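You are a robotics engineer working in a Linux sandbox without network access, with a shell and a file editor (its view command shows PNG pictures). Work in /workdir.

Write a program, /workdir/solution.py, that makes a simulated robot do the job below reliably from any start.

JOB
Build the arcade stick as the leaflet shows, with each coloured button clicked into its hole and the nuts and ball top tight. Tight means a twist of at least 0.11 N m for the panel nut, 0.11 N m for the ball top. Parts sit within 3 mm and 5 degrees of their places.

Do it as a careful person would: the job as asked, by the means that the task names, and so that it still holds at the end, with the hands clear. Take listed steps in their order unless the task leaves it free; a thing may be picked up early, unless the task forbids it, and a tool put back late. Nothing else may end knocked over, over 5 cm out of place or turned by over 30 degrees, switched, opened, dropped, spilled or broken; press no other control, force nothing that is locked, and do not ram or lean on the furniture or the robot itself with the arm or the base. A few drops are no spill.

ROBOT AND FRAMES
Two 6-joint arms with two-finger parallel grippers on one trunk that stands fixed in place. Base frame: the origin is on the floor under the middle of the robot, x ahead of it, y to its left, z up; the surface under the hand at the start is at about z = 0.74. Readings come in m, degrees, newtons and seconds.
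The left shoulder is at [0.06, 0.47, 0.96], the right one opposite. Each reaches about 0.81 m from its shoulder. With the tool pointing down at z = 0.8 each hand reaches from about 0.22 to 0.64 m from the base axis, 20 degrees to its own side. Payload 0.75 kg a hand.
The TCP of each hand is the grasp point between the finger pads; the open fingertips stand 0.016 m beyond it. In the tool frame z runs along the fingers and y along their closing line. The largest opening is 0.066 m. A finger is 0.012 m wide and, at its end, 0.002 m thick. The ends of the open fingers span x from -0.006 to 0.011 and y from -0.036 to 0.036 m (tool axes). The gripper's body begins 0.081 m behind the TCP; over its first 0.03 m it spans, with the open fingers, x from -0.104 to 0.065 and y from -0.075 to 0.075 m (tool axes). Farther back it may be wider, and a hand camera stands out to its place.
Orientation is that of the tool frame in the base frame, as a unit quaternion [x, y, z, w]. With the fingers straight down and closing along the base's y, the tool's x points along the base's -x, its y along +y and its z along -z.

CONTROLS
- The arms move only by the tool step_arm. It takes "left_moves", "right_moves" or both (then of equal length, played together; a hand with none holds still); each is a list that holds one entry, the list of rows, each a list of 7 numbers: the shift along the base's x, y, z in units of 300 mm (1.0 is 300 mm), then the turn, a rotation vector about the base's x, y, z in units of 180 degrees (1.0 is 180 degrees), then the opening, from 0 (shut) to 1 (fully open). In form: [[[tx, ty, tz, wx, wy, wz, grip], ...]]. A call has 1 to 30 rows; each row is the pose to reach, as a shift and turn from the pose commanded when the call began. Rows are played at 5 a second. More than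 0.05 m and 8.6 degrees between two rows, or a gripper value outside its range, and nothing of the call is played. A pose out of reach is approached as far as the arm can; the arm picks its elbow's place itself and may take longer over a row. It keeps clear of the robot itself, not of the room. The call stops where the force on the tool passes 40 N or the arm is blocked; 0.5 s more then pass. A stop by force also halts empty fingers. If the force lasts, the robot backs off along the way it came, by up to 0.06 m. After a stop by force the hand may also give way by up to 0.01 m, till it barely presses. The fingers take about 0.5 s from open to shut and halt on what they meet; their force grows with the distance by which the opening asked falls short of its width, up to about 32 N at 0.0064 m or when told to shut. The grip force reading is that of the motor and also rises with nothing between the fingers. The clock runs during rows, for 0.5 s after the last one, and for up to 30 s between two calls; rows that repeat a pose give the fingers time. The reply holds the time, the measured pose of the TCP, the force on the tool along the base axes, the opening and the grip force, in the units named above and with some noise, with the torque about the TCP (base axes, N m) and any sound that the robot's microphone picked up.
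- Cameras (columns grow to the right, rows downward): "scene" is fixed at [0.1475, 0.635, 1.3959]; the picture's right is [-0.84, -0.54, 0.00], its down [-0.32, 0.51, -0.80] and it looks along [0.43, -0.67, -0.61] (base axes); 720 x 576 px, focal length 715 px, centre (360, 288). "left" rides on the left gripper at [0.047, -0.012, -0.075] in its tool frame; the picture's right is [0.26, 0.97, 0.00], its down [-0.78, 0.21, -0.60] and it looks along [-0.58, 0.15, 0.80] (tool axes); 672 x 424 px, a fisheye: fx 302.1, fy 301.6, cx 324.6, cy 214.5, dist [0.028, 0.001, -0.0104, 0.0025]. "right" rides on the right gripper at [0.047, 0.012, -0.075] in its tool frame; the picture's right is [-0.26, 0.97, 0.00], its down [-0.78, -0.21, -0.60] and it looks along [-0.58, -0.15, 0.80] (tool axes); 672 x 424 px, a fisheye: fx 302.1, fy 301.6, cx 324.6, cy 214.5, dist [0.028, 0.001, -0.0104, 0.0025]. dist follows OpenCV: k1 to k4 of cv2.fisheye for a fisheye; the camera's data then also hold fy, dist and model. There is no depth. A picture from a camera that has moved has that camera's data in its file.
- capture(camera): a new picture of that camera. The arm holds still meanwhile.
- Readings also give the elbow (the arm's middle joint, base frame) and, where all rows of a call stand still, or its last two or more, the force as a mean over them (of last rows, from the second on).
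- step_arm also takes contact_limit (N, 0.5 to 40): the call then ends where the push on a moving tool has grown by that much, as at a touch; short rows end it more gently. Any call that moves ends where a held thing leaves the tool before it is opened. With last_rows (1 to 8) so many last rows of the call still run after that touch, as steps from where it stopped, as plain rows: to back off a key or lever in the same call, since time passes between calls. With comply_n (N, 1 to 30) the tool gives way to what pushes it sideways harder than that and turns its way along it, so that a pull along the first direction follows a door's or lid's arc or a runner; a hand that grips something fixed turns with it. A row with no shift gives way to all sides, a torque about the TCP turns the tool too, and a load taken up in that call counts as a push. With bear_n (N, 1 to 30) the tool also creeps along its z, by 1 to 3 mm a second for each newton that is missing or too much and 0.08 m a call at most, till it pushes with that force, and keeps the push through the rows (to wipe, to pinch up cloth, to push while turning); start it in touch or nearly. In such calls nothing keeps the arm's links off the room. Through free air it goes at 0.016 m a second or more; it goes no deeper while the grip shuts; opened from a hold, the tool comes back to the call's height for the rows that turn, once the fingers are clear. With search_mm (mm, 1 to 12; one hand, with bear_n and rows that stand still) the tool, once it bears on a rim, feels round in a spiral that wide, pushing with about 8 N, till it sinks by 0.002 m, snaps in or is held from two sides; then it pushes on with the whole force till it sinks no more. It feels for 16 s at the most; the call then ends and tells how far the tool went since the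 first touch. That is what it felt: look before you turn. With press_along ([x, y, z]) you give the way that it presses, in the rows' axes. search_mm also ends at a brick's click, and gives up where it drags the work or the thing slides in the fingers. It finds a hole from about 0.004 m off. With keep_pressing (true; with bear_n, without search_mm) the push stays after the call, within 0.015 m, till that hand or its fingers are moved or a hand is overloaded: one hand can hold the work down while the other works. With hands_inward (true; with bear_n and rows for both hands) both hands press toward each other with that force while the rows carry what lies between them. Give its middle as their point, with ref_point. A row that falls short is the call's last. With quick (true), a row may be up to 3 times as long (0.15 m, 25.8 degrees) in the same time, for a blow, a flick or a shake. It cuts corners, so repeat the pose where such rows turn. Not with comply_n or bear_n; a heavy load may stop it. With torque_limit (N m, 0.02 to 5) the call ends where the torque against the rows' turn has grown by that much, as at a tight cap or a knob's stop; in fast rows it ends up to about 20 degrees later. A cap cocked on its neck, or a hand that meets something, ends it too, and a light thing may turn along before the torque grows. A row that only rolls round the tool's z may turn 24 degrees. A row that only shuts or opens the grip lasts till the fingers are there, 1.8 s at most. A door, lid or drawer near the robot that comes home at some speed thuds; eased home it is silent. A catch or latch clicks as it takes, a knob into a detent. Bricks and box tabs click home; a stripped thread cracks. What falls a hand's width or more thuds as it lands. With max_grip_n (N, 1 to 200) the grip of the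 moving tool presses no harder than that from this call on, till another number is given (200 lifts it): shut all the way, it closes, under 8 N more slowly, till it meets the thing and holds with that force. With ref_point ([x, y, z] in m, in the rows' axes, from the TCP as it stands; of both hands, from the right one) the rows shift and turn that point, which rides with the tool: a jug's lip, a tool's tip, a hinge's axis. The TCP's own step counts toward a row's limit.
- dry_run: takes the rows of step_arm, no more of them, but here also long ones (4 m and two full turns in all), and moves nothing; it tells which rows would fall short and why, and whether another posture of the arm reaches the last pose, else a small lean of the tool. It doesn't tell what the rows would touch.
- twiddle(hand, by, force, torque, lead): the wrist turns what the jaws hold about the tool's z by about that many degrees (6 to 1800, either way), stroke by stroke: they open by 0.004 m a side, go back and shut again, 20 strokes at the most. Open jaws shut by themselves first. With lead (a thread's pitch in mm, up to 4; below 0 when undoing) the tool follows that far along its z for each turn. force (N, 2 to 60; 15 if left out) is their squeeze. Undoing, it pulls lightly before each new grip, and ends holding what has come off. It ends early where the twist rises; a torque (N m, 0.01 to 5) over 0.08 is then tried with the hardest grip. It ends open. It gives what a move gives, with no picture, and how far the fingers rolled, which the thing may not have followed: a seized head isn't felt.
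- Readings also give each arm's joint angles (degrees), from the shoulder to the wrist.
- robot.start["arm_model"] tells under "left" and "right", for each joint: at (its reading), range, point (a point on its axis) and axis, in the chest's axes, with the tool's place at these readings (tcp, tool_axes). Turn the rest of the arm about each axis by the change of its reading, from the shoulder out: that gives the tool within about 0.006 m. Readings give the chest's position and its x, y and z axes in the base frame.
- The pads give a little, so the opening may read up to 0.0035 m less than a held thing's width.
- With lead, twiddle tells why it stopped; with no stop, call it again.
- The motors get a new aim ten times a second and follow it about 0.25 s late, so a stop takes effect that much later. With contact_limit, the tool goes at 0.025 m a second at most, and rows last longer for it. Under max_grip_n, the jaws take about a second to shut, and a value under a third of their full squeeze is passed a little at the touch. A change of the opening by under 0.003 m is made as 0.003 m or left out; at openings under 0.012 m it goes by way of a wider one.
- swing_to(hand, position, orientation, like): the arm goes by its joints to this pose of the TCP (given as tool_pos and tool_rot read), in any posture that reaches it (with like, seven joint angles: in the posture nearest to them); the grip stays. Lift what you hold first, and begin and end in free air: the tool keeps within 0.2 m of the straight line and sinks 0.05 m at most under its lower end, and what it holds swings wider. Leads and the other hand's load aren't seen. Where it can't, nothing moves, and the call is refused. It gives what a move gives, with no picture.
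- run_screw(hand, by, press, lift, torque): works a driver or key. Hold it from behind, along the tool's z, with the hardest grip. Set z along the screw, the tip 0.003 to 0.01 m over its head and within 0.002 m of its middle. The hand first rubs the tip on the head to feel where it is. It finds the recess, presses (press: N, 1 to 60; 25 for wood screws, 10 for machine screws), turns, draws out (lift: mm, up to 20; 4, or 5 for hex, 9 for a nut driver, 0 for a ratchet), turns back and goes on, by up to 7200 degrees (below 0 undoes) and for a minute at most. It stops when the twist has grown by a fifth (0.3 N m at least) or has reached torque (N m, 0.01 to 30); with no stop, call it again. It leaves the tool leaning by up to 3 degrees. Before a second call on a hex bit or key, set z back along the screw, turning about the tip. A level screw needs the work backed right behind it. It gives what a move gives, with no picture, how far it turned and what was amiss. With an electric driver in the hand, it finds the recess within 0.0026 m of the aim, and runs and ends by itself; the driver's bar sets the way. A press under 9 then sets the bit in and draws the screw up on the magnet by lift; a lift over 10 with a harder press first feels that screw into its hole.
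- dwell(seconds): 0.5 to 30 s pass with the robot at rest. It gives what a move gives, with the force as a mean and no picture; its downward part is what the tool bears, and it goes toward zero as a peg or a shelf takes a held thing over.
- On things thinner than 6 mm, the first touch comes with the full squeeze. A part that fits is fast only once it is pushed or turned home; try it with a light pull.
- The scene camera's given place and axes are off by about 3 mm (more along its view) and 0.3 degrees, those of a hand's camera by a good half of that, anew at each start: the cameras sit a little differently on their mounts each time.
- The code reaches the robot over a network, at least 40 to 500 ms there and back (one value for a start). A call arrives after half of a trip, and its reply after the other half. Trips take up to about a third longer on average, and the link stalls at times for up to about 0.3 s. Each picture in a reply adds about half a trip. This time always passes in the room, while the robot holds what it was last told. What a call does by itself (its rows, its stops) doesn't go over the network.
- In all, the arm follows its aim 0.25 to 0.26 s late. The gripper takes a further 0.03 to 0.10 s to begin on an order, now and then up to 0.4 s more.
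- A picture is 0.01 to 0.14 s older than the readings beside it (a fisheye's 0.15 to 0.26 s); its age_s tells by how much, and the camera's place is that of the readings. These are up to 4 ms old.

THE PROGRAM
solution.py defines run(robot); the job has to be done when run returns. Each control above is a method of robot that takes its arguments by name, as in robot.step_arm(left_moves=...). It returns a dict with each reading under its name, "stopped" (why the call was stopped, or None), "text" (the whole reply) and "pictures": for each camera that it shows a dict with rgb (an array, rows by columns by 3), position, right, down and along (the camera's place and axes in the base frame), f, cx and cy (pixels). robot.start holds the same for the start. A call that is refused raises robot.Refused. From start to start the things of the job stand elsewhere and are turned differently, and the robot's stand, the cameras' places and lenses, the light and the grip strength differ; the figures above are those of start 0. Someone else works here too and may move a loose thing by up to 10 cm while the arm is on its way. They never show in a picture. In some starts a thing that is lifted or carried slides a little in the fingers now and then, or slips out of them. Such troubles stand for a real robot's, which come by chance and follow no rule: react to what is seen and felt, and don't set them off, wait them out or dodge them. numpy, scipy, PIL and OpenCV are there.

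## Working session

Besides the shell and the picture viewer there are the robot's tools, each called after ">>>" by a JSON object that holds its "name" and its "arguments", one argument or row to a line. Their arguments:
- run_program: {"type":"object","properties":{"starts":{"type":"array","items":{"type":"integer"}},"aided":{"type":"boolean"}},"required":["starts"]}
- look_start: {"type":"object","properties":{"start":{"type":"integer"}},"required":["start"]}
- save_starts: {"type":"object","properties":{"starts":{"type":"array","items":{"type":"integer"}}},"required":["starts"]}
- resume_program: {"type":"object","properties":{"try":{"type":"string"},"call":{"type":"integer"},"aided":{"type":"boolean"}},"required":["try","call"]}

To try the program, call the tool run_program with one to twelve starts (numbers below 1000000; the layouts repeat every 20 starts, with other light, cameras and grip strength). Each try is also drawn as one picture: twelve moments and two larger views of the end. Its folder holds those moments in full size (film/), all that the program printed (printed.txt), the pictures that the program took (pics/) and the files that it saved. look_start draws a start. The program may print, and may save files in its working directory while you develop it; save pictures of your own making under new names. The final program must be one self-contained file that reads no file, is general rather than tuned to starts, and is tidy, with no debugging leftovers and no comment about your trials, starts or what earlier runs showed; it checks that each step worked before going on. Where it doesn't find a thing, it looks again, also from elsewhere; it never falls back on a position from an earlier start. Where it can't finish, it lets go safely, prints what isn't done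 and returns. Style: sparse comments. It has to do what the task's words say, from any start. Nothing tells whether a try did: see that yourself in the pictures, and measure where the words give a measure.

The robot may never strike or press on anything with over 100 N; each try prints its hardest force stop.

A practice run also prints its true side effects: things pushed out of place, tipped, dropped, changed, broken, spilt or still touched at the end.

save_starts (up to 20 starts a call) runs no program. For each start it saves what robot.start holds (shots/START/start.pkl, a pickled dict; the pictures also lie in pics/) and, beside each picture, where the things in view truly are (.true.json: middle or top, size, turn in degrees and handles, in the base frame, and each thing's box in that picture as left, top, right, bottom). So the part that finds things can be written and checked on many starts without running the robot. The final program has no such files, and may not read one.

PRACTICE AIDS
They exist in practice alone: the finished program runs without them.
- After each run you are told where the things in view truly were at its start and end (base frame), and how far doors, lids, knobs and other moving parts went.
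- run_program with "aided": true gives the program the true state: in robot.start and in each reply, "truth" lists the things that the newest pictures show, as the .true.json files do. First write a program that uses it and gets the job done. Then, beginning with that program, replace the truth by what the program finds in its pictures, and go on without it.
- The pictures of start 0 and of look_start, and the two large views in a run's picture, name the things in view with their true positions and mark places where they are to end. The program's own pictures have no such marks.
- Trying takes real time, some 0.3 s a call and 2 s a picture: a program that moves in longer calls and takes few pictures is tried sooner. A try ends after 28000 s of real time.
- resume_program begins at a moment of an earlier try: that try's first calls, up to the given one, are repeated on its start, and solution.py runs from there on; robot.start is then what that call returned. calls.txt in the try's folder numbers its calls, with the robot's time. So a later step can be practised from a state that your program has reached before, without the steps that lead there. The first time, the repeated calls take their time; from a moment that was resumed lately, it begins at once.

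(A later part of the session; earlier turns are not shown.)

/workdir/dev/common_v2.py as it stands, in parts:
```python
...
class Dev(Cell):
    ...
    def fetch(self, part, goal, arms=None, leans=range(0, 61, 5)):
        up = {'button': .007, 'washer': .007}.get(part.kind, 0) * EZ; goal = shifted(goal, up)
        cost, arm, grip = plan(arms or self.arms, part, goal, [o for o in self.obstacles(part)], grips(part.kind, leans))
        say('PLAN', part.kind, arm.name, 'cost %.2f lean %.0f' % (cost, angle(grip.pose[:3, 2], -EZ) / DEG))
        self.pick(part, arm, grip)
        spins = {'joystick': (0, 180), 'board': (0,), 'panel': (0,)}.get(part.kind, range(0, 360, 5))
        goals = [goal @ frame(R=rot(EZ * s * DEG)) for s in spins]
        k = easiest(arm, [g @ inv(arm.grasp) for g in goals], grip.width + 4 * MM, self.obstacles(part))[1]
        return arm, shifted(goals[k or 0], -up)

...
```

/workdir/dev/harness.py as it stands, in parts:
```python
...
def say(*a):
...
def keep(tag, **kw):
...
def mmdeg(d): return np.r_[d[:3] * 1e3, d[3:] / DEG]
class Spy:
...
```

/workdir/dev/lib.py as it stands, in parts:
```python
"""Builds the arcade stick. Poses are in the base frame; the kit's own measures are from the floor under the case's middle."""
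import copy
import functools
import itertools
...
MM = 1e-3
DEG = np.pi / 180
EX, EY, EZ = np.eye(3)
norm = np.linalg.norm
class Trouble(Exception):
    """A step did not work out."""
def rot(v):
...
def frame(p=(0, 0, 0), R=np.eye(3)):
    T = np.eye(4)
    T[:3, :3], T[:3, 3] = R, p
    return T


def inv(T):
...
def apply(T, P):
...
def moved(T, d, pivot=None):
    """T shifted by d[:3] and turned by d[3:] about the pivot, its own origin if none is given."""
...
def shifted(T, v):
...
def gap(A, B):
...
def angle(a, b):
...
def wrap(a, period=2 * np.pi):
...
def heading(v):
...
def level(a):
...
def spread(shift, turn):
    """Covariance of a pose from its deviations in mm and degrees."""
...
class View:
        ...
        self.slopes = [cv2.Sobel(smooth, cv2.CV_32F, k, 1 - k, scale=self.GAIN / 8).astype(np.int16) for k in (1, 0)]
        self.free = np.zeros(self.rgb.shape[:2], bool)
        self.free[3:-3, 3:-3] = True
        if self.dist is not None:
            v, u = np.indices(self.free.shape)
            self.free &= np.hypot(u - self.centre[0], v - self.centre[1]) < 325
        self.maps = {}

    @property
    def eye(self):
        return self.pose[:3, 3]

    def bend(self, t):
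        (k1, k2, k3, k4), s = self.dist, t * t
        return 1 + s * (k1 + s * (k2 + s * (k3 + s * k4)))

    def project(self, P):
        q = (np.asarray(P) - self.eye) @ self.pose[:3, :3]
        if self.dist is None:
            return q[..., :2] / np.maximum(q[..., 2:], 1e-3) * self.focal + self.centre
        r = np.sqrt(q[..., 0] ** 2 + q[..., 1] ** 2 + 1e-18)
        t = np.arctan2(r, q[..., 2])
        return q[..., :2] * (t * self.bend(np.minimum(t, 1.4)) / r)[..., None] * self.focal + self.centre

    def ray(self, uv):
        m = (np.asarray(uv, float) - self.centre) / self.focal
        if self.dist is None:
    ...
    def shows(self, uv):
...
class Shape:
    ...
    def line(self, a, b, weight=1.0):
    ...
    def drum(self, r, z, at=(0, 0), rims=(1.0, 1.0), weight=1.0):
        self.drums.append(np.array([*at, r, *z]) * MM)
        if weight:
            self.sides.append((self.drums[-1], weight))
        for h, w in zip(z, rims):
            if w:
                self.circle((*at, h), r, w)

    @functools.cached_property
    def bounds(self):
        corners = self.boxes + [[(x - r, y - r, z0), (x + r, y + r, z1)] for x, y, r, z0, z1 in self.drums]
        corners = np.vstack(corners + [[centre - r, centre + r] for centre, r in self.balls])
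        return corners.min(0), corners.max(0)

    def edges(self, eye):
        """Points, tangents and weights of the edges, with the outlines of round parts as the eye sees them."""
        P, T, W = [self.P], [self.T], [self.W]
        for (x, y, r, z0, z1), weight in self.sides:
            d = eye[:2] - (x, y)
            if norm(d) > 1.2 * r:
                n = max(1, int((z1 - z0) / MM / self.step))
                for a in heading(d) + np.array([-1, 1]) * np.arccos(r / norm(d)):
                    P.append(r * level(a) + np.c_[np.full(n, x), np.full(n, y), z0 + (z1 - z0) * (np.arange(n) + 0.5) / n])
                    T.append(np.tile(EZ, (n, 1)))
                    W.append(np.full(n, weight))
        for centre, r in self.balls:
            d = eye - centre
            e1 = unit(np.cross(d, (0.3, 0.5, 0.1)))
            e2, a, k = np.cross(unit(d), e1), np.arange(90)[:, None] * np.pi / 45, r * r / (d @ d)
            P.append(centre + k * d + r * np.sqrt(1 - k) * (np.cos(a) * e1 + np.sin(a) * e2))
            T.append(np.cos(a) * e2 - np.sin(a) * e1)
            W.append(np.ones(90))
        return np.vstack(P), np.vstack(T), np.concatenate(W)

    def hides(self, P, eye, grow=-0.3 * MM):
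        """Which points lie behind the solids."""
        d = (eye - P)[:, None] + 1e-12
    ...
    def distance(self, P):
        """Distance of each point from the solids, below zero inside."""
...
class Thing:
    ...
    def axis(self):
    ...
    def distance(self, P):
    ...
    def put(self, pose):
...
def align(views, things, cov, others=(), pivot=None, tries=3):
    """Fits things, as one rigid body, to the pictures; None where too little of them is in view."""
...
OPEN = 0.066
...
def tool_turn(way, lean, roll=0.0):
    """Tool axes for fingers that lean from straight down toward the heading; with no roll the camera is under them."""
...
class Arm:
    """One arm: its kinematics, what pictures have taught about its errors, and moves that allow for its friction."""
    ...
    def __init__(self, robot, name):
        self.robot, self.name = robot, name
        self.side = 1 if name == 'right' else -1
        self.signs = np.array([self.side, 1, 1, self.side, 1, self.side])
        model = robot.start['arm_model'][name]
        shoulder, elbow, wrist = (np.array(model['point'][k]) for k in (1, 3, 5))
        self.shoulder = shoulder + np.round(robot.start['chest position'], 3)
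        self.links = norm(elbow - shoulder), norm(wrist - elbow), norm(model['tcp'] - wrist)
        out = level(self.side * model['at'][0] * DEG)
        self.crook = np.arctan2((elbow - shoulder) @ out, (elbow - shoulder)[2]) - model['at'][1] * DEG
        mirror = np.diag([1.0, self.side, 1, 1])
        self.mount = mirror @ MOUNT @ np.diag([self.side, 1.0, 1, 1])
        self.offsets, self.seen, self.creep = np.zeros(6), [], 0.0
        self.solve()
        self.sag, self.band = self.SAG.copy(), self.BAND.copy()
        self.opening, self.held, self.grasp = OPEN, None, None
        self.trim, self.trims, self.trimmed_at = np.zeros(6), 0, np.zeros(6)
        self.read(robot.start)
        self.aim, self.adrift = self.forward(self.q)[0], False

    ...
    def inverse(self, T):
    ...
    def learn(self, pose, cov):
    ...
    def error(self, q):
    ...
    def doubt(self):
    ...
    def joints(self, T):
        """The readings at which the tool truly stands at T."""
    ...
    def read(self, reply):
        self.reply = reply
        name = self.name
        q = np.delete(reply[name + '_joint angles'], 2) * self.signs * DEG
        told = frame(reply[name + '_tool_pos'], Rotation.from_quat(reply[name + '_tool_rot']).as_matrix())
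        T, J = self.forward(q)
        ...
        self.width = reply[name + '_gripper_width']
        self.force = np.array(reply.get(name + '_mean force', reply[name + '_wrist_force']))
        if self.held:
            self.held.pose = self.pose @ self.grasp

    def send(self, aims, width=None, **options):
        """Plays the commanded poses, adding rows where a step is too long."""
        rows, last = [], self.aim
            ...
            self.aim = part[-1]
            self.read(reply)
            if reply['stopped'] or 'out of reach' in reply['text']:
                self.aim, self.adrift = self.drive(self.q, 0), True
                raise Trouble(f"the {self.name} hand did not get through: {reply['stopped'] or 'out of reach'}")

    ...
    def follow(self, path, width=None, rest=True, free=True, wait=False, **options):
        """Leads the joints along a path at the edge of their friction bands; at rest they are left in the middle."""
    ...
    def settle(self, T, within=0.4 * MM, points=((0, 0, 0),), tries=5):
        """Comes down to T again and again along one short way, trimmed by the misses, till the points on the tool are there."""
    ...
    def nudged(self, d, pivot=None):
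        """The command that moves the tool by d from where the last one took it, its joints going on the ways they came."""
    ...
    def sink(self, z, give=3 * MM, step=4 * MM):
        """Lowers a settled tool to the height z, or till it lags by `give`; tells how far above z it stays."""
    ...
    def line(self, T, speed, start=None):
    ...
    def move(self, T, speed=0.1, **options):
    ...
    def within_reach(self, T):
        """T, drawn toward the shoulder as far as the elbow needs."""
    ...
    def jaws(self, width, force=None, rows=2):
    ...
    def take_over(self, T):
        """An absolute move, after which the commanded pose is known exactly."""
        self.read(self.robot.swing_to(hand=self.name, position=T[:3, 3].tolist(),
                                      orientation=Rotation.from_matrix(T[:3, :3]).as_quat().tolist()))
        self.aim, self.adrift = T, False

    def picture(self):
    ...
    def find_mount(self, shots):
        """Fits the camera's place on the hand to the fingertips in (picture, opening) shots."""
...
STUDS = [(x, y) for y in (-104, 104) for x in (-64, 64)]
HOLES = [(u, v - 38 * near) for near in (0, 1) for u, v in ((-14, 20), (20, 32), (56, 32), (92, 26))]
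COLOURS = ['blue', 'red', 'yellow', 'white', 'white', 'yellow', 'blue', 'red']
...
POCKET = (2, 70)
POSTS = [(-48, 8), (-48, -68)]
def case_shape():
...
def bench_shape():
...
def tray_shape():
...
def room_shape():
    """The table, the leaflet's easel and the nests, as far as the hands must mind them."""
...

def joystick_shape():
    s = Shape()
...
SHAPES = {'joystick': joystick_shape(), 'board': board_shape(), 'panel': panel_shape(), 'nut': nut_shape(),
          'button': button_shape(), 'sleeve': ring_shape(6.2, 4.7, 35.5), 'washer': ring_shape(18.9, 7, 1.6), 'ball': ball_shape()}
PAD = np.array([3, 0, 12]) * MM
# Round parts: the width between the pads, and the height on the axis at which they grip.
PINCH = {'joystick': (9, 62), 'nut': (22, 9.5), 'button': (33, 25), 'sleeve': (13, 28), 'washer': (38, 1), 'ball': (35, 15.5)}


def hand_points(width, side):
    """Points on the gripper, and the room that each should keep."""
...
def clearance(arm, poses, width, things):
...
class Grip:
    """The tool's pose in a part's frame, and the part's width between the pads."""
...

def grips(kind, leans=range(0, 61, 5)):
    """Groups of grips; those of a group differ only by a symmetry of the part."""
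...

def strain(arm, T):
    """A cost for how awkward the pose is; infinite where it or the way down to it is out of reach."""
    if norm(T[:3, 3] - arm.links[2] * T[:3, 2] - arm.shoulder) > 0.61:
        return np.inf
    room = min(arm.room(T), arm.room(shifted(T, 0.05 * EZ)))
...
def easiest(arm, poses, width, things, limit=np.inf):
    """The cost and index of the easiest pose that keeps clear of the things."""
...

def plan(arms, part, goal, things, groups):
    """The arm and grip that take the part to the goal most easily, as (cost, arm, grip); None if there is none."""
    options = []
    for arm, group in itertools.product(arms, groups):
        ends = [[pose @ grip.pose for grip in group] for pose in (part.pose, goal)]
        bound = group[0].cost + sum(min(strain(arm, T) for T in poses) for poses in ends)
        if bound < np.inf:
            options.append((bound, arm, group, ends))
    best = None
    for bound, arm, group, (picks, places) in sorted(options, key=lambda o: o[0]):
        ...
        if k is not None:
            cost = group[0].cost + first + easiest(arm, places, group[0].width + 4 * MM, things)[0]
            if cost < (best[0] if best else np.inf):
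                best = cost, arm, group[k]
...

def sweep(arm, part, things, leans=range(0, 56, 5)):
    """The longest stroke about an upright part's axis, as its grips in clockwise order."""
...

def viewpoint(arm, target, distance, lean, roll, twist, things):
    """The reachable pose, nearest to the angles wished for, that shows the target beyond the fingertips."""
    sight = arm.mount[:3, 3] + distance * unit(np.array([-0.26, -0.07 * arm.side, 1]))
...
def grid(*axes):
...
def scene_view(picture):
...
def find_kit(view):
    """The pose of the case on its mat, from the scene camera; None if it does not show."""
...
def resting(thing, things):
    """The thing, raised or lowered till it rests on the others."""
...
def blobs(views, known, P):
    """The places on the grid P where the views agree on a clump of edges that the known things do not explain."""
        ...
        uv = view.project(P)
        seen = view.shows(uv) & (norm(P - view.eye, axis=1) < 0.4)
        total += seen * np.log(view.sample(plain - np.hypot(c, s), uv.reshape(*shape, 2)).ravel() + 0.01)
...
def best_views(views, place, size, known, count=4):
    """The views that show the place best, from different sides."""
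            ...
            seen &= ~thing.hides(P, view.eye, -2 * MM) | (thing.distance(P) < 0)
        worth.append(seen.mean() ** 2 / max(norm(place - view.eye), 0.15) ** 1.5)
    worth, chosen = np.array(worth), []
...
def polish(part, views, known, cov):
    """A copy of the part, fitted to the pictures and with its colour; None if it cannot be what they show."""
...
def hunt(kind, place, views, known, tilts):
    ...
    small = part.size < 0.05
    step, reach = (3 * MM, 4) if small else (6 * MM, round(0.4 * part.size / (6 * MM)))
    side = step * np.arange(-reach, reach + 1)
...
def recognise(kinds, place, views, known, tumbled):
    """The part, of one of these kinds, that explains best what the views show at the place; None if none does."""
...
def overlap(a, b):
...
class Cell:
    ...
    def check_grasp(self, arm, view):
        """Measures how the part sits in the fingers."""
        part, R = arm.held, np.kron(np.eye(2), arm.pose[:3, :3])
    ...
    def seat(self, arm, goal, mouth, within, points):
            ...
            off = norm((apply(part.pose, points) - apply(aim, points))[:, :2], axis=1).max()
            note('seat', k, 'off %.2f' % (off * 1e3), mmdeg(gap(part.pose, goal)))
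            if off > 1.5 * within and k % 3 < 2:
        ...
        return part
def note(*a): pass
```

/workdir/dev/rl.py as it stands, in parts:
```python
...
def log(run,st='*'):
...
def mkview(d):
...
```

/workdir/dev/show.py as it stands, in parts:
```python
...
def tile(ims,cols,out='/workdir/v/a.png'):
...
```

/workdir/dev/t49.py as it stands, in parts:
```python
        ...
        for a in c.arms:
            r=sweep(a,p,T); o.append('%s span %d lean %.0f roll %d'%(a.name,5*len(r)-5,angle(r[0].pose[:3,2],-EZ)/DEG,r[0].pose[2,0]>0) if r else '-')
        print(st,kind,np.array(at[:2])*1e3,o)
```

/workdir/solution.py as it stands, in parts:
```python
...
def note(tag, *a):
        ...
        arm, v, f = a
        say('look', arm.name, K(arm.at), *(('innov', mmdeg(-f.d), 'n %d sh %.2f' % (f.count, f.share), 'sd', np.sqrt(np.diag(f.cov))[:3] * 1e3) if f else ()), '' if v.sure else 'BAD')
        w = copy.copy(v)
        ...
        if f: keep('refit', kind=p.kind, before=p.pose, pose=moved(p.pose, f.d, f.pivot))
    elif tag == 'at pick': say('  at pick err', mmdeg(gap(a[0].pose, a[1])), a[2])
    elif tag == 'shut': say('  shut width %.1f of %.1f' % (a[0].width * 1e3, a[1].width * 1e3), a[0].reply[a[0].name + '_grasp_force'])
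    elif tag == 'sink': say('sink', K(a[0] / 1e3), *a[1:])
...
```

```bash
cd /workdir/dev; cat > t65.py <<'E'
from rl import *
import sys
# re-check the leaflet
L=[kw for t,n,kw in log(29,44) if t=='look']; V=[mkview(L[k]['view']) for k in (10,13,17)]; kit=L[0]['kit']
for t,n,kw in log(29,44):
    if t=='scene': a=kw['view']['rgb']
tile([cv2.resize(gam(a[:330,:300],1),None,fx=3,fy=3,interpolation=cv2.INTER_CUBIC)],1)
for t,n,kw in log(29,44):
    if t=='call' and kw['name']=='step_arm' and n>30: print({k:v for k,v in kw['reply'].items() if k!='truth'}); break
E
python3 t65.py; ls /workdir/v /workdir/runs/002_start0/pics | head -60 | tr '\n' ' '
```

```text
{'stopped': None, 'text': "clock: 64.4\nleft_tool_pos: [0.3604, 0.4236, 0.9866]\nleft_tool_rot: [0.098, 0.995, 0.016, -0.001]\nleft_wrist_force: [-2.0, 0.7, 0.0]\nleft_mean force: [-0.76, 0.33, -0.15]\nleft_ft_torque: [0.01, -0.03, -0.03]\nleft_gripper_width: 0.066\nleft_grasp_force: 0.0\nleft_joint angles: [10.0, -8.3, 0.0, 113.6, -1.9, 75.0, -0.8]\nleft_elbow: [0.075, 0.467, 1.265]\nright_tool_pos: [0.4299, -0.1911, 0.9051]\nright_tool_rot: [-0.31, 0.946, 0.027, 0.086]\nright_wrist_force: [1.7, 0.5, -1.2]\nright_mean force: [0.81, 0.26, -0.79]\nright_ft_torque: [-0.01, 0.07, -0.01]\nright_gripper_width: 0.0604\nright_grasp_force: 0.0\nright_joint angles: [37.1, 19.0, 0.0, 95.2, -0.3, 55.6, 0.9]\nright_elbow: [0.1828, -0.377, 1.2239]\nright joints allow a turn about the tool's z of: [170.0, -170.0]\nchest position: [0.0, 0.0, 0.9598]\nchest axes: [[1.0, 0.0, 0.0], [0.0, 1.0, 0.0], [0.0, 0.0, 1.0]]", 'clock': 64.4, 'left_tool_pos': [0.3604, 0.4236, 0.9866], 'left_tool_rot': [0.098, 0.995, 0.016, -0.001], 'left_wrist_force': [-2.0, 0.7, 0.0], 'left_mean force': [-0.76, 0.33, -0.15], 'left_ft_torque': [0.01, -0.03, -0.03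], 'left_gripper_width': 0.066, 'left_grasp_force': 0.0, 'left_joint angles': [10.0, -8.3, 0.0, 113.6, -1.9, 75.0, -0.8], 'left_elbow': [0.075, 0.467, 1.265], 'right_tool_pos': [0.4299, -0.1911, 0.9051], 'right_tool_rot': [-0.31, 0.946, 0.027, 0.086], 'right_wrist_force': [1.7, 0.5, -1.2], 'right_mean force': [0.81, 0.26, -0.79], 'right_ft_torque': [-0.01, 0.07, -0.01], 'right_gripper_width': 0.0604, 'right_grasp_force': 0.0, 'right_joint angles': [37.1, 19.0, 0.0, 95.2, -0.3, 55.6, 0.9], 'right_elbow': [0.1828, -0.377, 1.2239], "right joints allow a turn about the tool's z of": [170.0, -170.0], 'chest position': [0.0, 0.0, 0.9598], 'chest axes': [[1.0, 0.0, 0.0], [0.0, 1.0, 0.0], [0.0, 0.0, 1.0]]}
/workdir/v: a.png b.png m0.png m12.png m18.png m6.png ls: cannot access '/workdir/runs/002_start0/pics': No such file or directory
```

```bash
cd /workdir/dev; grep -l "heard" /workdir/runs/0[12]*_start*/out.txt; f=/workdir/runs/024_start2/out.txt; grep -E "press|heard|LEFT|PULL|rel" $f | cut -c1-170 | head -24; python3 - <<'E'
from rl import *
for t,n,kw in log(24,2):
    if t=='call' and 'heard' in kw['reply']: print(n,repr(kw['reply']['heard']))
E
grep -E "BLOCK|TURNED|PULL|back|SHOT|RUN|SEAT" /workdir/runs/027_start2/out.txt | cut -c1-150; grep stroke /workdir/runs/027_start2/out.txt | cut -c1-200 | sed -n '1p;8p;16p;22,30p'
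```

```text
218 rel [-0.45 -0.16 19.    0.3   0.12 -0.12]
221 LEFT 8.974066799574466 rel [ 0.43  0.6  14.98  0.51  0.   -0.09]
231 PULL width 24.400000000000002 [-14.81 -14.75  -1.57]
243   press [-2.45 -0.14  1.82] [-4.8 -4.3 13. ]
244   press [-2.25 -0.02  1.71] [-3.4 -2.6 18. ]
245   press [-2.21  0.1   1.8 ] [-5.2 -5.6 20.4]
246   press [-2.12  0.2   1.79] [-7.5 -6.5 22.4]
247   press [-1.82  0.5   1.77] [-9.6 -8.7 24.7]
248   press [-1.7   0.63  1.66] [-10.   -9.   26.5]
249   press [-1.61  0.62  1.48] [-11.1 -10.   30. ]
250   press [-1.41  0.82  1.47] [-15.3 -13.5  31.7]
259 PULL width 0.0 [-16.25 -15.67  -3.31]
241 'snap'
259 'pop'
395 SEAT True
419 RUN 3
436   BLOCK rel [ 1.37  1.11  0.37  0.53 -0.49  0.41]
437   TURNED rel [-1.16 -0.24  0.65  0.05  0.12  0.08] [-4.2 -7.1 -2.8]
439   PULL 0.5132149362013783 [6.4 8.2 0.2]
440   back [-0.82  0.18  0.67  0.15  0.04 -0.1 ] [-2.5 -4.   0. ]
442    SHOT released [ -0.39  69.73 842.23]
452    SHOT 0 [  2.61  69.93 843.1 ]
466    SHOT 4 [  2.52  70.11 842.23]
480    SHOT 8 [  2.35  69.99 841.49]
494    SHOT 12 [  2.72  70.03 840.41]
508    SHOT 16 [  2.73  70.19 839.55]
522    SHOT 20 [  2.5   70.22 838.74]
536    SHOT 24 [  2.75  69.8  837.81]
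547    SHOT 27 [  1.78  71.24 837.58]
552    SHOT 28 [  3.58  72.76 835.01]
557    SHOT 29 [  1.41  73.74 836.79]
450 stroke True start [-0.11 -1.66 -5.14] shut [-0.03 -1.98 -5.05] 33.8 end [-1.24 -0.23 -4.77  0.06  0.69 -0.02] [-4.25 -8.    0.25] [0.16, 0.02, 0.06] 13.5
475 stroke True start [ 0.28 -1.98 -5.2 ] shut [-0.32 -1.24 -5.15] 33.5 end [-1.98 -0.34 -5.24 -0.57  0.28  0.5 ] [-5.31 -8.28  0.75] [-0.01, -0.1, 0.03] 13.1
503 stroke True start [-0.01 -1.63 -5.61] shut [-0.31 -1.76 -5.4 ] 33.7 end [-1.92 -0.22 -5.34 -0.46  0.33  0.43] [-4.9  -8.83  0.72] [0.06, -0.02, 0.11] 13.3
525 stroke True start [-0.13 -1.91 -5.81] shut [ 0.21 -0.46 -5.34] 33.8 end [-1.5  -0.42 -5.29 -0.51  0.5   0.6 ] [-4.7  -8.1   0.79] [0.08, -0.07, 0.04] 14.0
528 stroke True start [ 0.37 -1.77 -5.53] shut [-0.44 -0.26 -9.71] 33.4 end [-2.76 -0.08 -9.56 -0.54  0.63  0.34] [-5.09 -8.64 -0.07] [0.11, 0.02, 0.11] 14.0
531 stroke True start [ 0.44 -1.16 -5.54] shut [ 0.03 -0.4  -5.35] 33.9 end [-1.21 -0.13 -5.38 -0.67  0.37  0.26] [-5.03 -8.68  1.12] [-0.05, -0.11, 0.11] 13.8
534 stroke True start [ -0.34  -2.14 -10.7 ] shut [ -0.87  -2.08 -11.19] 32.3 end [-3.36 -0.07 -9.75 -0.83  0.68  0.42] [-5.25 -9.3  -0.26] [0.07, 0.05, 0.06] 13.7
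539 stroke True start [-0.32 -1.35 -5.68] shut [-1.11  0.13 -5.51] 33.8 end [-2.18  0.35 -5.24 -0.31  0.46  0.21] [-2.57 -4.49  0.45] [0.04, 0.04, 0.06] 14.0
542 stroke True start [-0.11 -1.68 -5.48] shut [-0.19 -0.01 -5.3 ] 33.5 end [-2.48  0.08 -5.43 -0.68  0.41  0.84] [-4.42 -8.1   0.73] [0.12, -0.1, 0.21] 14.4
545 stroke False start [-0.15 -1.44 -5.41] shut [ 0.15 -0.2  -5.12] 33.8 end [ 1.32 -4.59 -3.96 -0.9  -0.31 64.73] [-5.8 -5.6 -0.9] [0.04, -0.13, -0.07] 14.3
550 stroke False start [ 3.27  2.96 10.06] shut [ 2.41  4.44 10.47] 33.2 end [ 8.6   0.86 20.72  0.55 -2.45 34.28] [2.5 3.3 0.3] [-0.03, 0.13, -0.02] 16.4
555 stroke False start [ 1.46  2.13 11.61] shut [ 0.57  2.92 11.6 ] 33.5 end [ 5.47 -1.38 11.77  1.2  -0.39 78.74] [-8.4 -6.9 -2.5] [-0.01, -0.21, -0.25] 12.6
```

```bash
cd /workdir/dev; cp -r src src_v3; python3 - <<'E'
s=open('src/b_arm.py').read()
s=s.replace("""        self.opening, self.held, self.grasp = OPEN, None, None
""","""        self.opening, self.held, self.grasp, self.heard = OPEN, None, None, ''
""")
s=s.replace("""        self.force = np.array(reply.get(name + '_mean force', reply[name + '_wrist_force']))
""","""        self.force = np.array(reply.get(name + '_mean force', reply[name + '_wrist_force']))
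        self.torque = np.array(reply[name + '_ft_torque'])
""")
s=s.replace("""            self.read(reply)
            if reply['stopped'] or""","""            self.read(reply)
            self.heard += reply.get('heard') or ''
            if reply['stopped'] or""")
s=s.replace("""        self.read(self.robot.swing_to(hand=self.name, position=T[:3, 3].tolist(),
                                      orientation=Rotation.from_matrix(T[:3, :3]).as_quat().tolist()))
""","""        like = np.insert(self.inverse(T) * self.signs / DEG, 2, 0).tolist()
        self.read(self.robot.swing_to(hand=self.name, position=T[:3, 3].tolist(),
                                      orientation=Rotation.from_matrix(T[:3, :3]).as_quat().tolist(), like=like))
""")
open('src/b_arm.py','w').write(s)

s=open('src/d_plan.py').read()
s=s.replace("""PINCH = {'joystick': (9, 62), 'nut': (22, 9.5), 'button': (33, 25), 'sleeve': (13, 28), 'washer': (38, 1), 'ball': (35, 15.5)}
""","""PINCH = {'joystick': (9, 62), 'nut': (22, 9.5), 'button': (33, 25), 'sleeve': (13, 28), 'washer': (38, 1), 'ball': (35, 15.5)}
# The same for fingers that come from the side or from below.
WAIST = {'joystick': (9, 66), 'nut': (22, 6.5), 'button': (28.6, 12.5), 'sleeve': (13, 18), 'ball': (35, 15.5)}
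""")
a=s.index('def grips('); b=s.index('def strain(')
s=s[:a]+'''@functools.cache
def grips(kind, tumbled=False):
    """Groups of grips; those of a group differ only by a symmetry of the part."""
    leans = [*range(0, 61, 5), *range(70, 171 * tumbled, 10)]
    styles = [(lean * DEG, roll) for lean in leans for roll in (0, np.pi) if lean or not roll]
    if kind == 'board':
        spots = [((12, -34, 9.5), 12), ((15, -8, 8), 7.2), ((15, 8, 8), 7.2)]
        return [[Grip(at, tool_turn(way, lean, roll), width, 0.2 * (width < 10))]
                for at, width in spots for way in (np.pi / 2, -np.pi / 2) for lean, roll in styles]
    if kind == 'panel':
        webs = [(np.array(HOLES[a]), np.array(HOLES[b])) for a, b in ((0, 5), (0, 4))]
        return [[Grip((*(a + b) / 2, z), tool_turn(heading(b - a) + way, lean, roll), norm(b - a) - 26, 0.2 * (norm(b - a) < 40) + (z > 2))]
                for a, b in webs for way in (np.pi / 2, -np.pi / 2) for lean, roll in styles for z in (1.5, 4.6)]
    holds = [(*(WAIST.get(kind, PINCH[kind]) if lean > 65 * DEG else PINCH[kind]), lean, roll, 0) for lean, roll in styles]
    holds += [(38, 4.5, 0, 0, 1)] * (kind == 'washer')
    rounds = [[Grip((0, 0, height), tool_turn(way * DEG, lean, roll), width, cost) for way in range(0, 360, 10)]
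              for width, height, lean, roll, cost in holds]
    return [group[k::18] for group in rounds for k in range(18)] if kind == 'joystick' else rounds


'''+s[b:]
s=s.replace("""    if norm(T[:3, 3] - arm.links[2] * T[:3, 2] - arm.shoulder) > 0.61:
""","""    if T[2, 2] > -0.4 or norm(T[:3, 3] - arm.links[2] * T[:3, 2] - arm.shoulder) > 0.61:
""")
s=s.replace('''def plan(arms, part, goal, things, groups):
    """The arm and grip that take the part to the goal most easily, as (cost, arm, grip); None if there is none."""
    options = []
    for arm, group in itertools.product(arms, groups):
        ends = [[pose @ grip.pose for grip in group] for pose in (part.pose, goal)]
        bound = group[0].cost + sum(min(strain(arm, T) for T in poses) for poses in ends)
        if bound < np.inf:
            options.append((bound, arm, group, ends))
''','''def plan(arms, part, goal, things, turning=False):
    """The arm and grip that take the part to the goal most easily, as (cost, arm, grip); None if there is none."""
    options = []
    for arm, group in itertools.product(arms, grips(part.kind, min(part.axis[2], goal[2, 2]) < 0.5)):
        ends = [[pose @ grip.pose for grip in group] for pose in (part.pose, goal)]
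        bound = group[0].cost + min(strain(arm, T) for T in ends[0])
        if bound < np.inf:
            bound += ndimage.maximum_filter1d([strain(arm, T) for T in ends[1]], 1 + 4 * turning, mode='wrap').min()
        if bound < np.inf:
            options.append((bound, arm, group, ends))
''')
s=s.replace("""            cost = group[0].cost + first + easiest(arm, places, group[0].width + 4 * MM, things)[0]
""","""            cost = max(bound, group[0].cost + first + easiest(arm, places, group[0].width + 4 * MM, things)[0])
""")
a=s.index('def sweep('); b=s.index('def viewpoint(')
s=s[:a]+'''def sweep(arms, part, things):
    """The best stroke about an upright part's axis: the arm, and its grips in clockwise order."""
    width, height = PINCH[part.kind]
    best = 0, None, []
    for arm, lean, roll in itertools.product(arms, range(0, 56, 5), (0, np.pi)):
        runs = [[]]
        for a in range(90, -91, -5):
            grip = Grip((0, 0, height), tool_turn(heading(part.at - arm.shoulder) + a * DEG, lean * DEG, roll), width)
            T = frame(part.at) @ grip.pose
            if min(arm.room(T), arm.room(shifted(T, 0.03 * EZ))) > 3 * DEG and clearance(arm, [T], grip.width + 9 * MM, things) > MM:
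                runs[-1].append(grip)
            else:
                runs.append([])
        run = max(runs, key=len)
        merit = np.sqrt(len(run)) * (1 - 0.012 * lean - 0.04 * bool(roll))
        best = max(best, (merit, arm, run), key=lambda b: b[0])
    if len(best[2]) < 3:
        raise Trouble(f'no hand can turn the {part.kind}')
    return best[1:]


'''+s[b:]
s=s.replace("""            return T
    raise Trouble(f'the {arm.name} hand cannot look there')""","""            return T
    return None""")
s=s.replace('''shows the target beyond the fingertips."""''','''shows the target beyond the fingertips; or None."""''')
open('src/d_plan.py','w').write(s)

s=open('src/e_find.py').read()
s=s.replace("(norm(P - view.eye, axis=1) < 0.4)","(norm(P - view.eye, axis=1) < view.focal[0] / 700)")
s=s.replace("max(norm(place - view.eye), 0.15) ** 1.5)","max(norm(place - view.eye) * 300 / view.focal[0], 0.15) ** 1.5)")
s=s.replace("(3 * MM, 4) if small","(3 * MM, 5) if small")
open('src/e_find.py','w').write(s)

s=open('src/a_geom.py').read()
s=s.replace("""    @property
    def middle(self):
        return apply(self.pose, sum""","""    @property
    def name(self):
        return f'{self.colour} button' if self.kind == 'button' else self.kind

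    @property
    def tilt(self):
        return angle(self.axis, EZ)

    @property
    def middle(self):
        return apply(self.pose, sum""")
s=s.replace("import copy\n","import collections\nimport copy\n")
open('src/a_geom.py','w').write(s)
E
cat > src/f_cell.py <<'E'


SMALL = ('button', 'nut', 'sleeve', 'washer', 'ball')
NEEDED = collections.Counter(['joystick', 'board', 'panel', 'sleeve', 'washer', 'ball'] + ['nut'] * 4 + [f'{c} button' for c in COLOURS])
NESTS = {'board': (-150, 90, 760), 'panel': (-35, 238, 763.5), 'washer': (-167, -165, 760)}
# Where the hands look for parts: the hand's side, a place in the kit, and the hand's lean and twist.
STATIONS = [(-1, -60, 230, 15, 0), (-1, -220, 90, 10, 0), (-1, -220, -10, 10, 0), (-1, -170, -80, 35, 0),
            (1, -200, 40, 30, 0), (1, -220, -30, 0, 0), (1, -150, -120, 25, -45), (1, -190, -170, 0, 0), (1, -80, -120, 0, 0),
            (1, -80, -250, 0, 0), (1, -140, -230, 30, 50), (1, -190, -320, 0, 0), (1, -140, -370, 25, -30), (1, -80, -380, 0, 0),
            (1, -40, -350, 25, 30), (1, 50, -370, 0, 0), (1, 40, -230, 0, 0), (1, 10, -280, 30, -40)]
OUTSKIRTS = [(1, x, -490, lean, 0) for x in (-190, -50, 90) for lean in (0, 25)] + [(s, x, -60 * s, 0, 0) for s in (1, -1) for x in (-30, 60)] + \
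            [(-1, x, y, lean, 0) for x, y in ((-200, 200), (-170, 330), (-20, 330), (40, 200)) for lean in (0, 25)]


class Cell:
    """The two arms, and what is known of the things before them."""

    def __init__(self, robot):
        self.robot = robot
        self.arms = self.left, self.right = Arm(robot, 'left'), Arm(robot, 'right')
        self.case, self.bench = Thing('case', case_shape(), frame()), Thing('bench', bench_shape(), frame())
        self.room, self.tray = Thing('room', room_shape(), frame()), Thing('tray', tray_shape(), frame())
        self.parts = []

    def place(self, x, y, z):
        """A point given in mm of the kit."""
        return apply(self.bench.pose, np.array([x, y, z]) * MM)

    def obstacles(self, but=None):
        return [self.case, self.bench, self.room] + [part for part in self.parts if part is not but]

    @staticmethod
    def home(arm):
        return frame(arm.shoulder + (0.30, 0.05 * arm.side, 0.02), tool_turn(0.2 * arm.side, 0))

    def lowest(self, arm, T):
        points = hand_points(arm.width, arm.side)[0]
        if arm.held:
            points = np.vstack([points, apply(arm.grasp, arm.held.shape.skin)])
        return apply(T, points)[:, 2].min()

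    def travel(self, arm, T, width=None):
        """Goes to T over everything on the bench, with the other arm out of the way."""
        self.park([other for other in self.arms if other is not arm])
        self.fly(arm, T, width)

    def park(self, arms):
        for arm in arms:
            if norm(arm.at - self.home(arm)[:3, 3]) > 0.04:
                self.fly(arm, self.home(arm))

    def fly(self, arm, T, width=None):
        tops = [apply(p.pose, p.shape.skin)[:, 2].max() for p in self.parts if p is not arm.held]
        clear, start = max([0.84] + tops) + 0.012, arm.pose
        for extra in (0, 0.02, 0.05, 0.08):
            up, over = (arm.within_reach(shifted(P, max(0, clear + extra - self.lowest(arm, P)) * EZ)) for P in (start, T))
            arc = arm.arc(over, up)
            poses = [moved(*arm.error(q)) for q in arc]
            if min(self.lowest(arm, P) for P in poses) > clear - 0.004 and clearance(arm, poses, OPEN, [self.room]) > 0:
                break
        arm.follow(arm.line(up, 0.12), rest=False)
        if arm.adrift:
            arm.take_over(arm.aim)
        arm.follow(arc + arm.line(T, 0.1, over), width)

    def marks(self, at):
        """The things by which a camera near this place finds its pose. A case that has been pushed counts alone."""
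        near = self.left.creep and norm((at - self.case.at)[:2]) < 0.15
        return [self.case] + [p for p in self.parts if p.fitted and p.kind == 'panel'] + [self.bench] * (not near)

    def look(self, arm, free=True):
        """Takes a picture and finds from the kit in it where the hand truly is; the arm learns from it if it hangs free."""
        view, marks = arm.view(), self.marks(arm.at)
        fit = align([view], marks, 2 * arm.doubt() + spread(1.5, 0.35), [p for p in self.parts if p not in marks], arm.at, 6)
        view.sure = bool(fit and fit.share > 0.47 and fit.matched > 50)
        view.maps.clear()
        note('look', arm, view, fit)
        if view.sure and not free:
            view.pose = inv(moved(np.eye(4), fit.d, fit.pivot)) @ view.pose
        elif view.sure:
            arm.learn(inv(moved(np.eye(4), fit.unbiased, fit.pivot)) @ view.tool,
                      np.linalg.inv(0.4 * fit.info + np.linalg.inv(spread(30, 10))))
            arm.read(arm.reply)
            view.tool, view.pose = arm.pose, arm.pose @ arm.mount
        return view

    def glance(self, arm, target, distance, lean, roll, twist):
        """A view of the target in a list, which is empty if the hand cannot look there."""
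        T = viewpoint(arm, target, distance, lean, roll, twist, self.obstacles())
        if T is None:
            return []
        self.travel(arm, T, OPEN)
        return [self.look(arm)]

    def inspect(self, target, distance):
        """Views of the target from several sides."""
        arm = min(self.arms, key=lambda a: norm(a.shoulder - target) - 0.05 * (norm(a.at - target) < 0.2))
        return sum((self.glance(arm, target, distance, *angles) for angles in ((30, 0, -45), (0, 180, 0), (30, 0, 45))), [])

    def overview(self):
        self.park(self.arms)
        view = scene_view(self.robot.capture(camera='scene')['pictures']['scene'])
        fit = align([view], [self.case, self.bench], spread(5, 0.3), self.parts, self.place(0, 0, 770))
        if not fit or fit.share < 0.3:
            return []
        view.pose = inv(moved(np.eye(4), fit.d, fit.pivot)) @ view.pose
        note('scene', view, fit)
        return [view]

    def prepare(self):
        """Finds the kit, and teaches each arm where its camera sits and how far off its readings are."""
        pose = find_kit(scene_view(self.robot.start['pictures']['scene']))
        for arm in self.arms:
            arm.take_over(self.home(arm))
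        if pose is None:
            pose = find_kit(scene_view(self.robot.capture(camera='scene')['pictures']['scene']))
        if pose is None:
            raise Trouble('the case is not in sight')
        self.case.pose = self.bench.pose = self.room.pose = self.tray.pose = pose
        for arm in self.arms:
            self.travel(arm, viewpoint(arm, self.place(-90, -160 * arm.side, 750), 0.24, 10, 0, 0, self.obstacles()))
            shots = []
            for width in (0.025, 0.06):
                arm.jaws(width)
                shots.append((arm.picture(), arm.width))
            note('mount', arm.find_mount(shots).share)
            for y, *angles in ((-50, 0.24, 10, 0, 0), (-30, 0.19, 30, 150, 0), (-110, 0.2, 0, -70, 0), (0, 0.2, 35, 0, 0), (-90, 0.19, 0, 60, 0)):
                self.glance(arm, self.place(0, y * arm.side, 790), *angles)

    def refit(self, part, views, cov, least=0.3):
        """Corrects the part's pose from the pictures; False if it is not seen there."""
        fit = align(views, [part], cov, self.obstacles(part), part.middle)
        note('refit', part, views, fit)
        if not fit or fit.share < least:
            return False
        part.pose, part.share = moved(part.pose, fit.d, fit.pivot), fit.share
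        return True

    def missing(self, kinds=SHAPES):
        names = NEEDED - collections.Counter(part.name for part in self.parts)
        return [kind for kind in kinds if any(name.endswith(kind) for name in names)]

    def accept(self, part, least):
        if part and part.share > least + 0.07 * (part.kind == 'ball') and not any(overlap(part, p) for p in self.parts):
            if sum(p.name == part.name for p in self.parts) < NEEDED[part.name]:
                if part.tilt < 5 * DEG:
                    part.pose = moved(part.pose, np.r_[0, 0, 0, np.cross(part.axis, EZ)], part.middle)
                self.parts.append(part)
                note('found', part)

    def clumps(self, views, tried=()):
        """Places where something unknown shows, the clearest first."""
        xs, ys = np.arange(-300, 170, 3), np.arange(-560, 420, 3)
        area = apply(self.bench.pose, grid(xs, ys, [0]) * MM).reshape(len(xs), len(ys), 3)
        for place in blobs(views, self.obstacles() + [self.tray], area):
            if min(t.distance(place[None])[0] for t in self.obstacles()) > 0 and all(norm(place - p) > 8 * MM for p in tried):
                yield place

    def identify(self, views):
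        """Adds the missing parts that stand plainly in the views, then takes a close look at what else shows."""
        for part in [p for p in self.parts if not p.fitted]:
            shown = best_views(views, part.middle, part.size, self.obstacles(part))
            again = polish(part, shown, self.obstacles(part), spread(2, 2))
            if len(shown) > 2 and (not again or again.share < 0.3):
                self.parts.remove(part)
                note('gone', part)
        for kind in self.missing(NESTS):
            part = Thing(kind, SHAPES[kind], frame(self.place(*NESTS[kind]), self.bench.pose[:3, :3]))
            self.accept(polish(part, best_views(views, part.middle, part.size, self.obstacles()), self.obstacles(), spread(2, 1)), 0.4)
        tried = []
        for _ in range(3):
            for place in itertools.islice(self.clumps(views, tried), 20 * bool(self.missing(SMALL))):
                tried.append(place)
                self.accept(recognise(self.missing(SMALL), place, views, self.obstacles(), False), 0.53)
        for group in (('panel',), ('board',), ('joystick',), SMALL):
            places = itertools.islice(self.clumps(views), 10 * bool(self.missing(group)))
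            guesses = [recognise(self.missing(group), place, views, self.obstacles(), group is SMALL) for place in places]
            for guess in sorted(filter(None, guesses), key=lambda p: -p.share)[:6]:
                if self.missing(group) and min(t.distance(guess.middle[None])[0] for t in self.obstacles()) > 0:
                    close = self.inspect(guess.middle, 0.17 if group is SMALL else 0.21)
                    self.accept(recognise(self.missing(group), guess.middle, close + views, self.obstacles(), True), 0.45)

    def search(self, name=None, near=None):
        """Looks for the named part, first around a place, or for all parts; then farther and farther afield."""
        nearest = STATIONS + OUTSKIRTS
        if near is not None:
            nearest = sorted(nearest, key=lambda s: norm(self.place(*s[1:3], 760) - near))[:6]
        views = []
        for stations in [sorted(nearest)] * (near is not None) + [STATIONS, OUTSKIRTS]:
            for side, x, y, lean, twist in stations:
                views += self.glance(self.arms[side > 0], self.place(x, y, 760), 0.24, lean, 0, twist)
            self.identify(views + self.overview())
            if sum(p.name == name for p in self.parts) == NEEDED[name] and (name or not self.missing()):
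                return
E
cat > src/g_job.py <<'E'


SQUEEZE = {'joystick': 32, 'board': 25, 'panel': 32, 'nut': 20, 'button': 15, 'sleeve': 12, 'washer': 6, 'ball': 15}
CENTRE = [(0, 0, 0)]
# In mm: the heights above home at which a part is let go and at which its close fit begins, its play, and the points that count.
SEATS = {'joystick': (0, 15, 0.45, [(x, y, 0) for x in (-22, 22) for y in (-22, 22)]), 'board': (0, 8, 0.7, [(0, 38, 0), (0, -38, 0)]),
         'panel': (0, 12, 0.8, [(y, x, 0) for x, y in STUDS]), 'nut': (5.7, 8, 0.45, CENTRE), 'button': (6.5, 16, 0.4, [(0, 0, 7.5)]),
         'sleeve': (18, 43, 0.5, CENTRE), 'washer': (20, 42, 0.5, CENTRE), 'ball': (4.8, 8.5, 0.4, CENTRE)}
SCREWED = ('nut', 'ball')
SPINS = {'joystick': (0, 180), 'board': (0,), 'panel': (0,)}


class Slot:
    """A part's place in the finished stick."""

    def __init__(self, name, at, yaw=0):
        self.name, self.kind = name, name.split()[-1]
        self.nominal = frame(np.array(at) * MM, rot(EZ * yaw * DEG))
        self.part, self.done = None, False


def steps():
    """The leaflet's steps; within a step the order is free."""
    return [[Slot('joystick', (*POCKET, 757))], [Slot('board', (*np.mean(POSTS, 0), 764))], [Slot('panel', (0, 0, 800), -90)],
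            [Slot('nut', (x, y, 803)) for x, y in STUDS],
            [Slot(f'{colour} button', (v, -u, 780)) for (u, v), colour in zip(HOLES, COLOURS)],
            [Slot('sleeve', (*POCKET, 802))], [Slot('washer', (*POCKET, 803))], [Slot('ball', (*POCKET, 837.5))]]


class Job(Cell):
    def __init__(self, robot):
        super().__init__(robot)
        self.steps = steps()
        self.lost_at = None

    def goal(self, slot):
        """The slot's pose; what goes on the shaft follows the shaft as it was seen."""
        pose = self.case.pose @ slot.nominal
        if slot.kind in ('sleeve', 'washer', 'ball'):
            pose[:2, 3] = apply(self.steps[0][0].part.pose, 0.086 * EZ)[:2]
        return pose

    def forget(self, part):
        self.parts.remove(part)
        self.lost_at = part.middle

    def pushed(self):
        for arm in self.arms:
            arm.creep += 1

    def check_grasp(self, arm):
        """Measures how the part sits in the fingers."""
        part, view = arm.held, self.look(arm)
        R = np.kron(np.eye(2), arm.pose[:3, :3])
        if arm.width < 3 * MM:
            raise Trouble(f'the {part.name} left the fingers')
        for cov, least in ((spread((1.5, 0.5, 1.5), (1, 2.5, 1.5)), 0.8 * part.share), (spread((4, 0.5, 4), (2, 10, 2)), 0.25)):
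            if self.refit(part, [view], R @ cov @ R.T, max(least, 0.25)):
                arm.grasp = inv(arm.pose) @ part.pose
                return
        raise Trouble(f'the {part.name} is not in the fingers as expected')

    def pick(self, part, arm, grip):
        T = part.pose @ grip.pose
        hover = max(apply(part.pose, part.shape.skin)[:, 2].max() - apply(T, PAD)[2], 0) + 0.022
        self.travel(arm, shifted(T, hover * EZ), grip.width + 9 * MM)
        if not self.refit(part, [self.look(arm)], spread((3, 3, 0.3), (0.3, 0.3, 2)), 0.33):
            self.forget(part)
            raise Trouble(f'the {part.name} is no longer where it was')
        T = part.pose @ grip.pose
        arm.settle(shifted(T, (hover - 0.012) * EZ), MM, [PAD], 3)
        short = arm.sink(T[2, 3], step=6 * MM)
        note('at pick', arm, T, short)
        if short < 4 * MM:
            arm.jaws(0, SQUEEZE[part.kind], 6)
            note('shut', arm, grip)
        if short >= 4 * MM or not -5 * MM < arm.width - grip.width < 3 * MM:
            arm.jaws(grip.width + 9 * MM)
            self.forget(part)
            raise Trouble(f'the fingers missed the {part.name}')
        arm.held, arm.grasp, part.share = part, inv(arm.pose) @ part.pose, 0
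        arm.move(shifted(arm.pose, 0.025 * EZ), 0.04)
        self.check_grasp(arm)

    def release(self, arm):
        arm.held = None
        arm.jaws(arm.width + 6 * MM, rows=4)
        arm.move(arm.within_reach(shifted(arm.pose, 0.035 * EZ)), 0.05, free=False)

    def spun(self, arm, goal):
        """The goal, turned about its axis as suits the hand that holds the part."""
        goals = [goal @ frame(R=rot(EZ * spin * DEG)) for spin in SPINS.get(arm.held.kind, range(0, 360, 5))]
        for lift in (0, 2 * MM, 4 * MM):
            k = easiest(arm, [shifted(g @ inv(arm.grasp), lift * EZ) for g in goals], arm.width + 5 * MM, self.obstacles(arm.held))[1]
            if k is not None:
                return goals[k]
        raise Trouble(f'the {arm.held.name} cannot be set down the way it is held')

    def spots(self, part, turns):
        """Poses, with these turns, in which the part would rest on a free piece of the mat."""
        others, floor = [t for t in self.obstacles(part) if t is not self.bench], [self.bench]
        places = [self.place(x, y, 757) for x in (-170, -145, -120) for y in range(-300, 61, 20)]
        room = [min(t.distance(np.array([p]))[0] for t in others if t is not self.room) - 0.5 * part.size for p in places]
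        room = [min(r, self.room.distance(np.array([p + 0.008 * EZ]))[0] * 3) for p, r in zip(places, room)]
        worth = [min(r, 0.035) - 0.03 * norm(p - self.place(-130, -20, 757)) for p, r in zip(places, room)]
        chosen = []
        for k in np.argsort(worth)[::-1]:
            if room[k] > 5 * MM and len(chosen) < 3 and all(norm(places[k] - p) > 0.07 for p in chosen):
                chosen.append(places[k])
        for place, R in itertools.product(chosen, turns):
            yield resting(part.put(frame(place - R @ sum(part.shape.bounds) / 2, R)), floor).pose

    def set_down(self, arm, pose):
        part, pose = arm.held, self.spun(arm, pose)
        self.travel(arm, shifted(pose @ inv(arm.grasp), 0.02 * EZ))
        self.check_grasp(arm)
        arm.settle(shifted(pose @ inv(arm.grasp), 5 * MM * EZ), 2 * MM, [PAD], 2)
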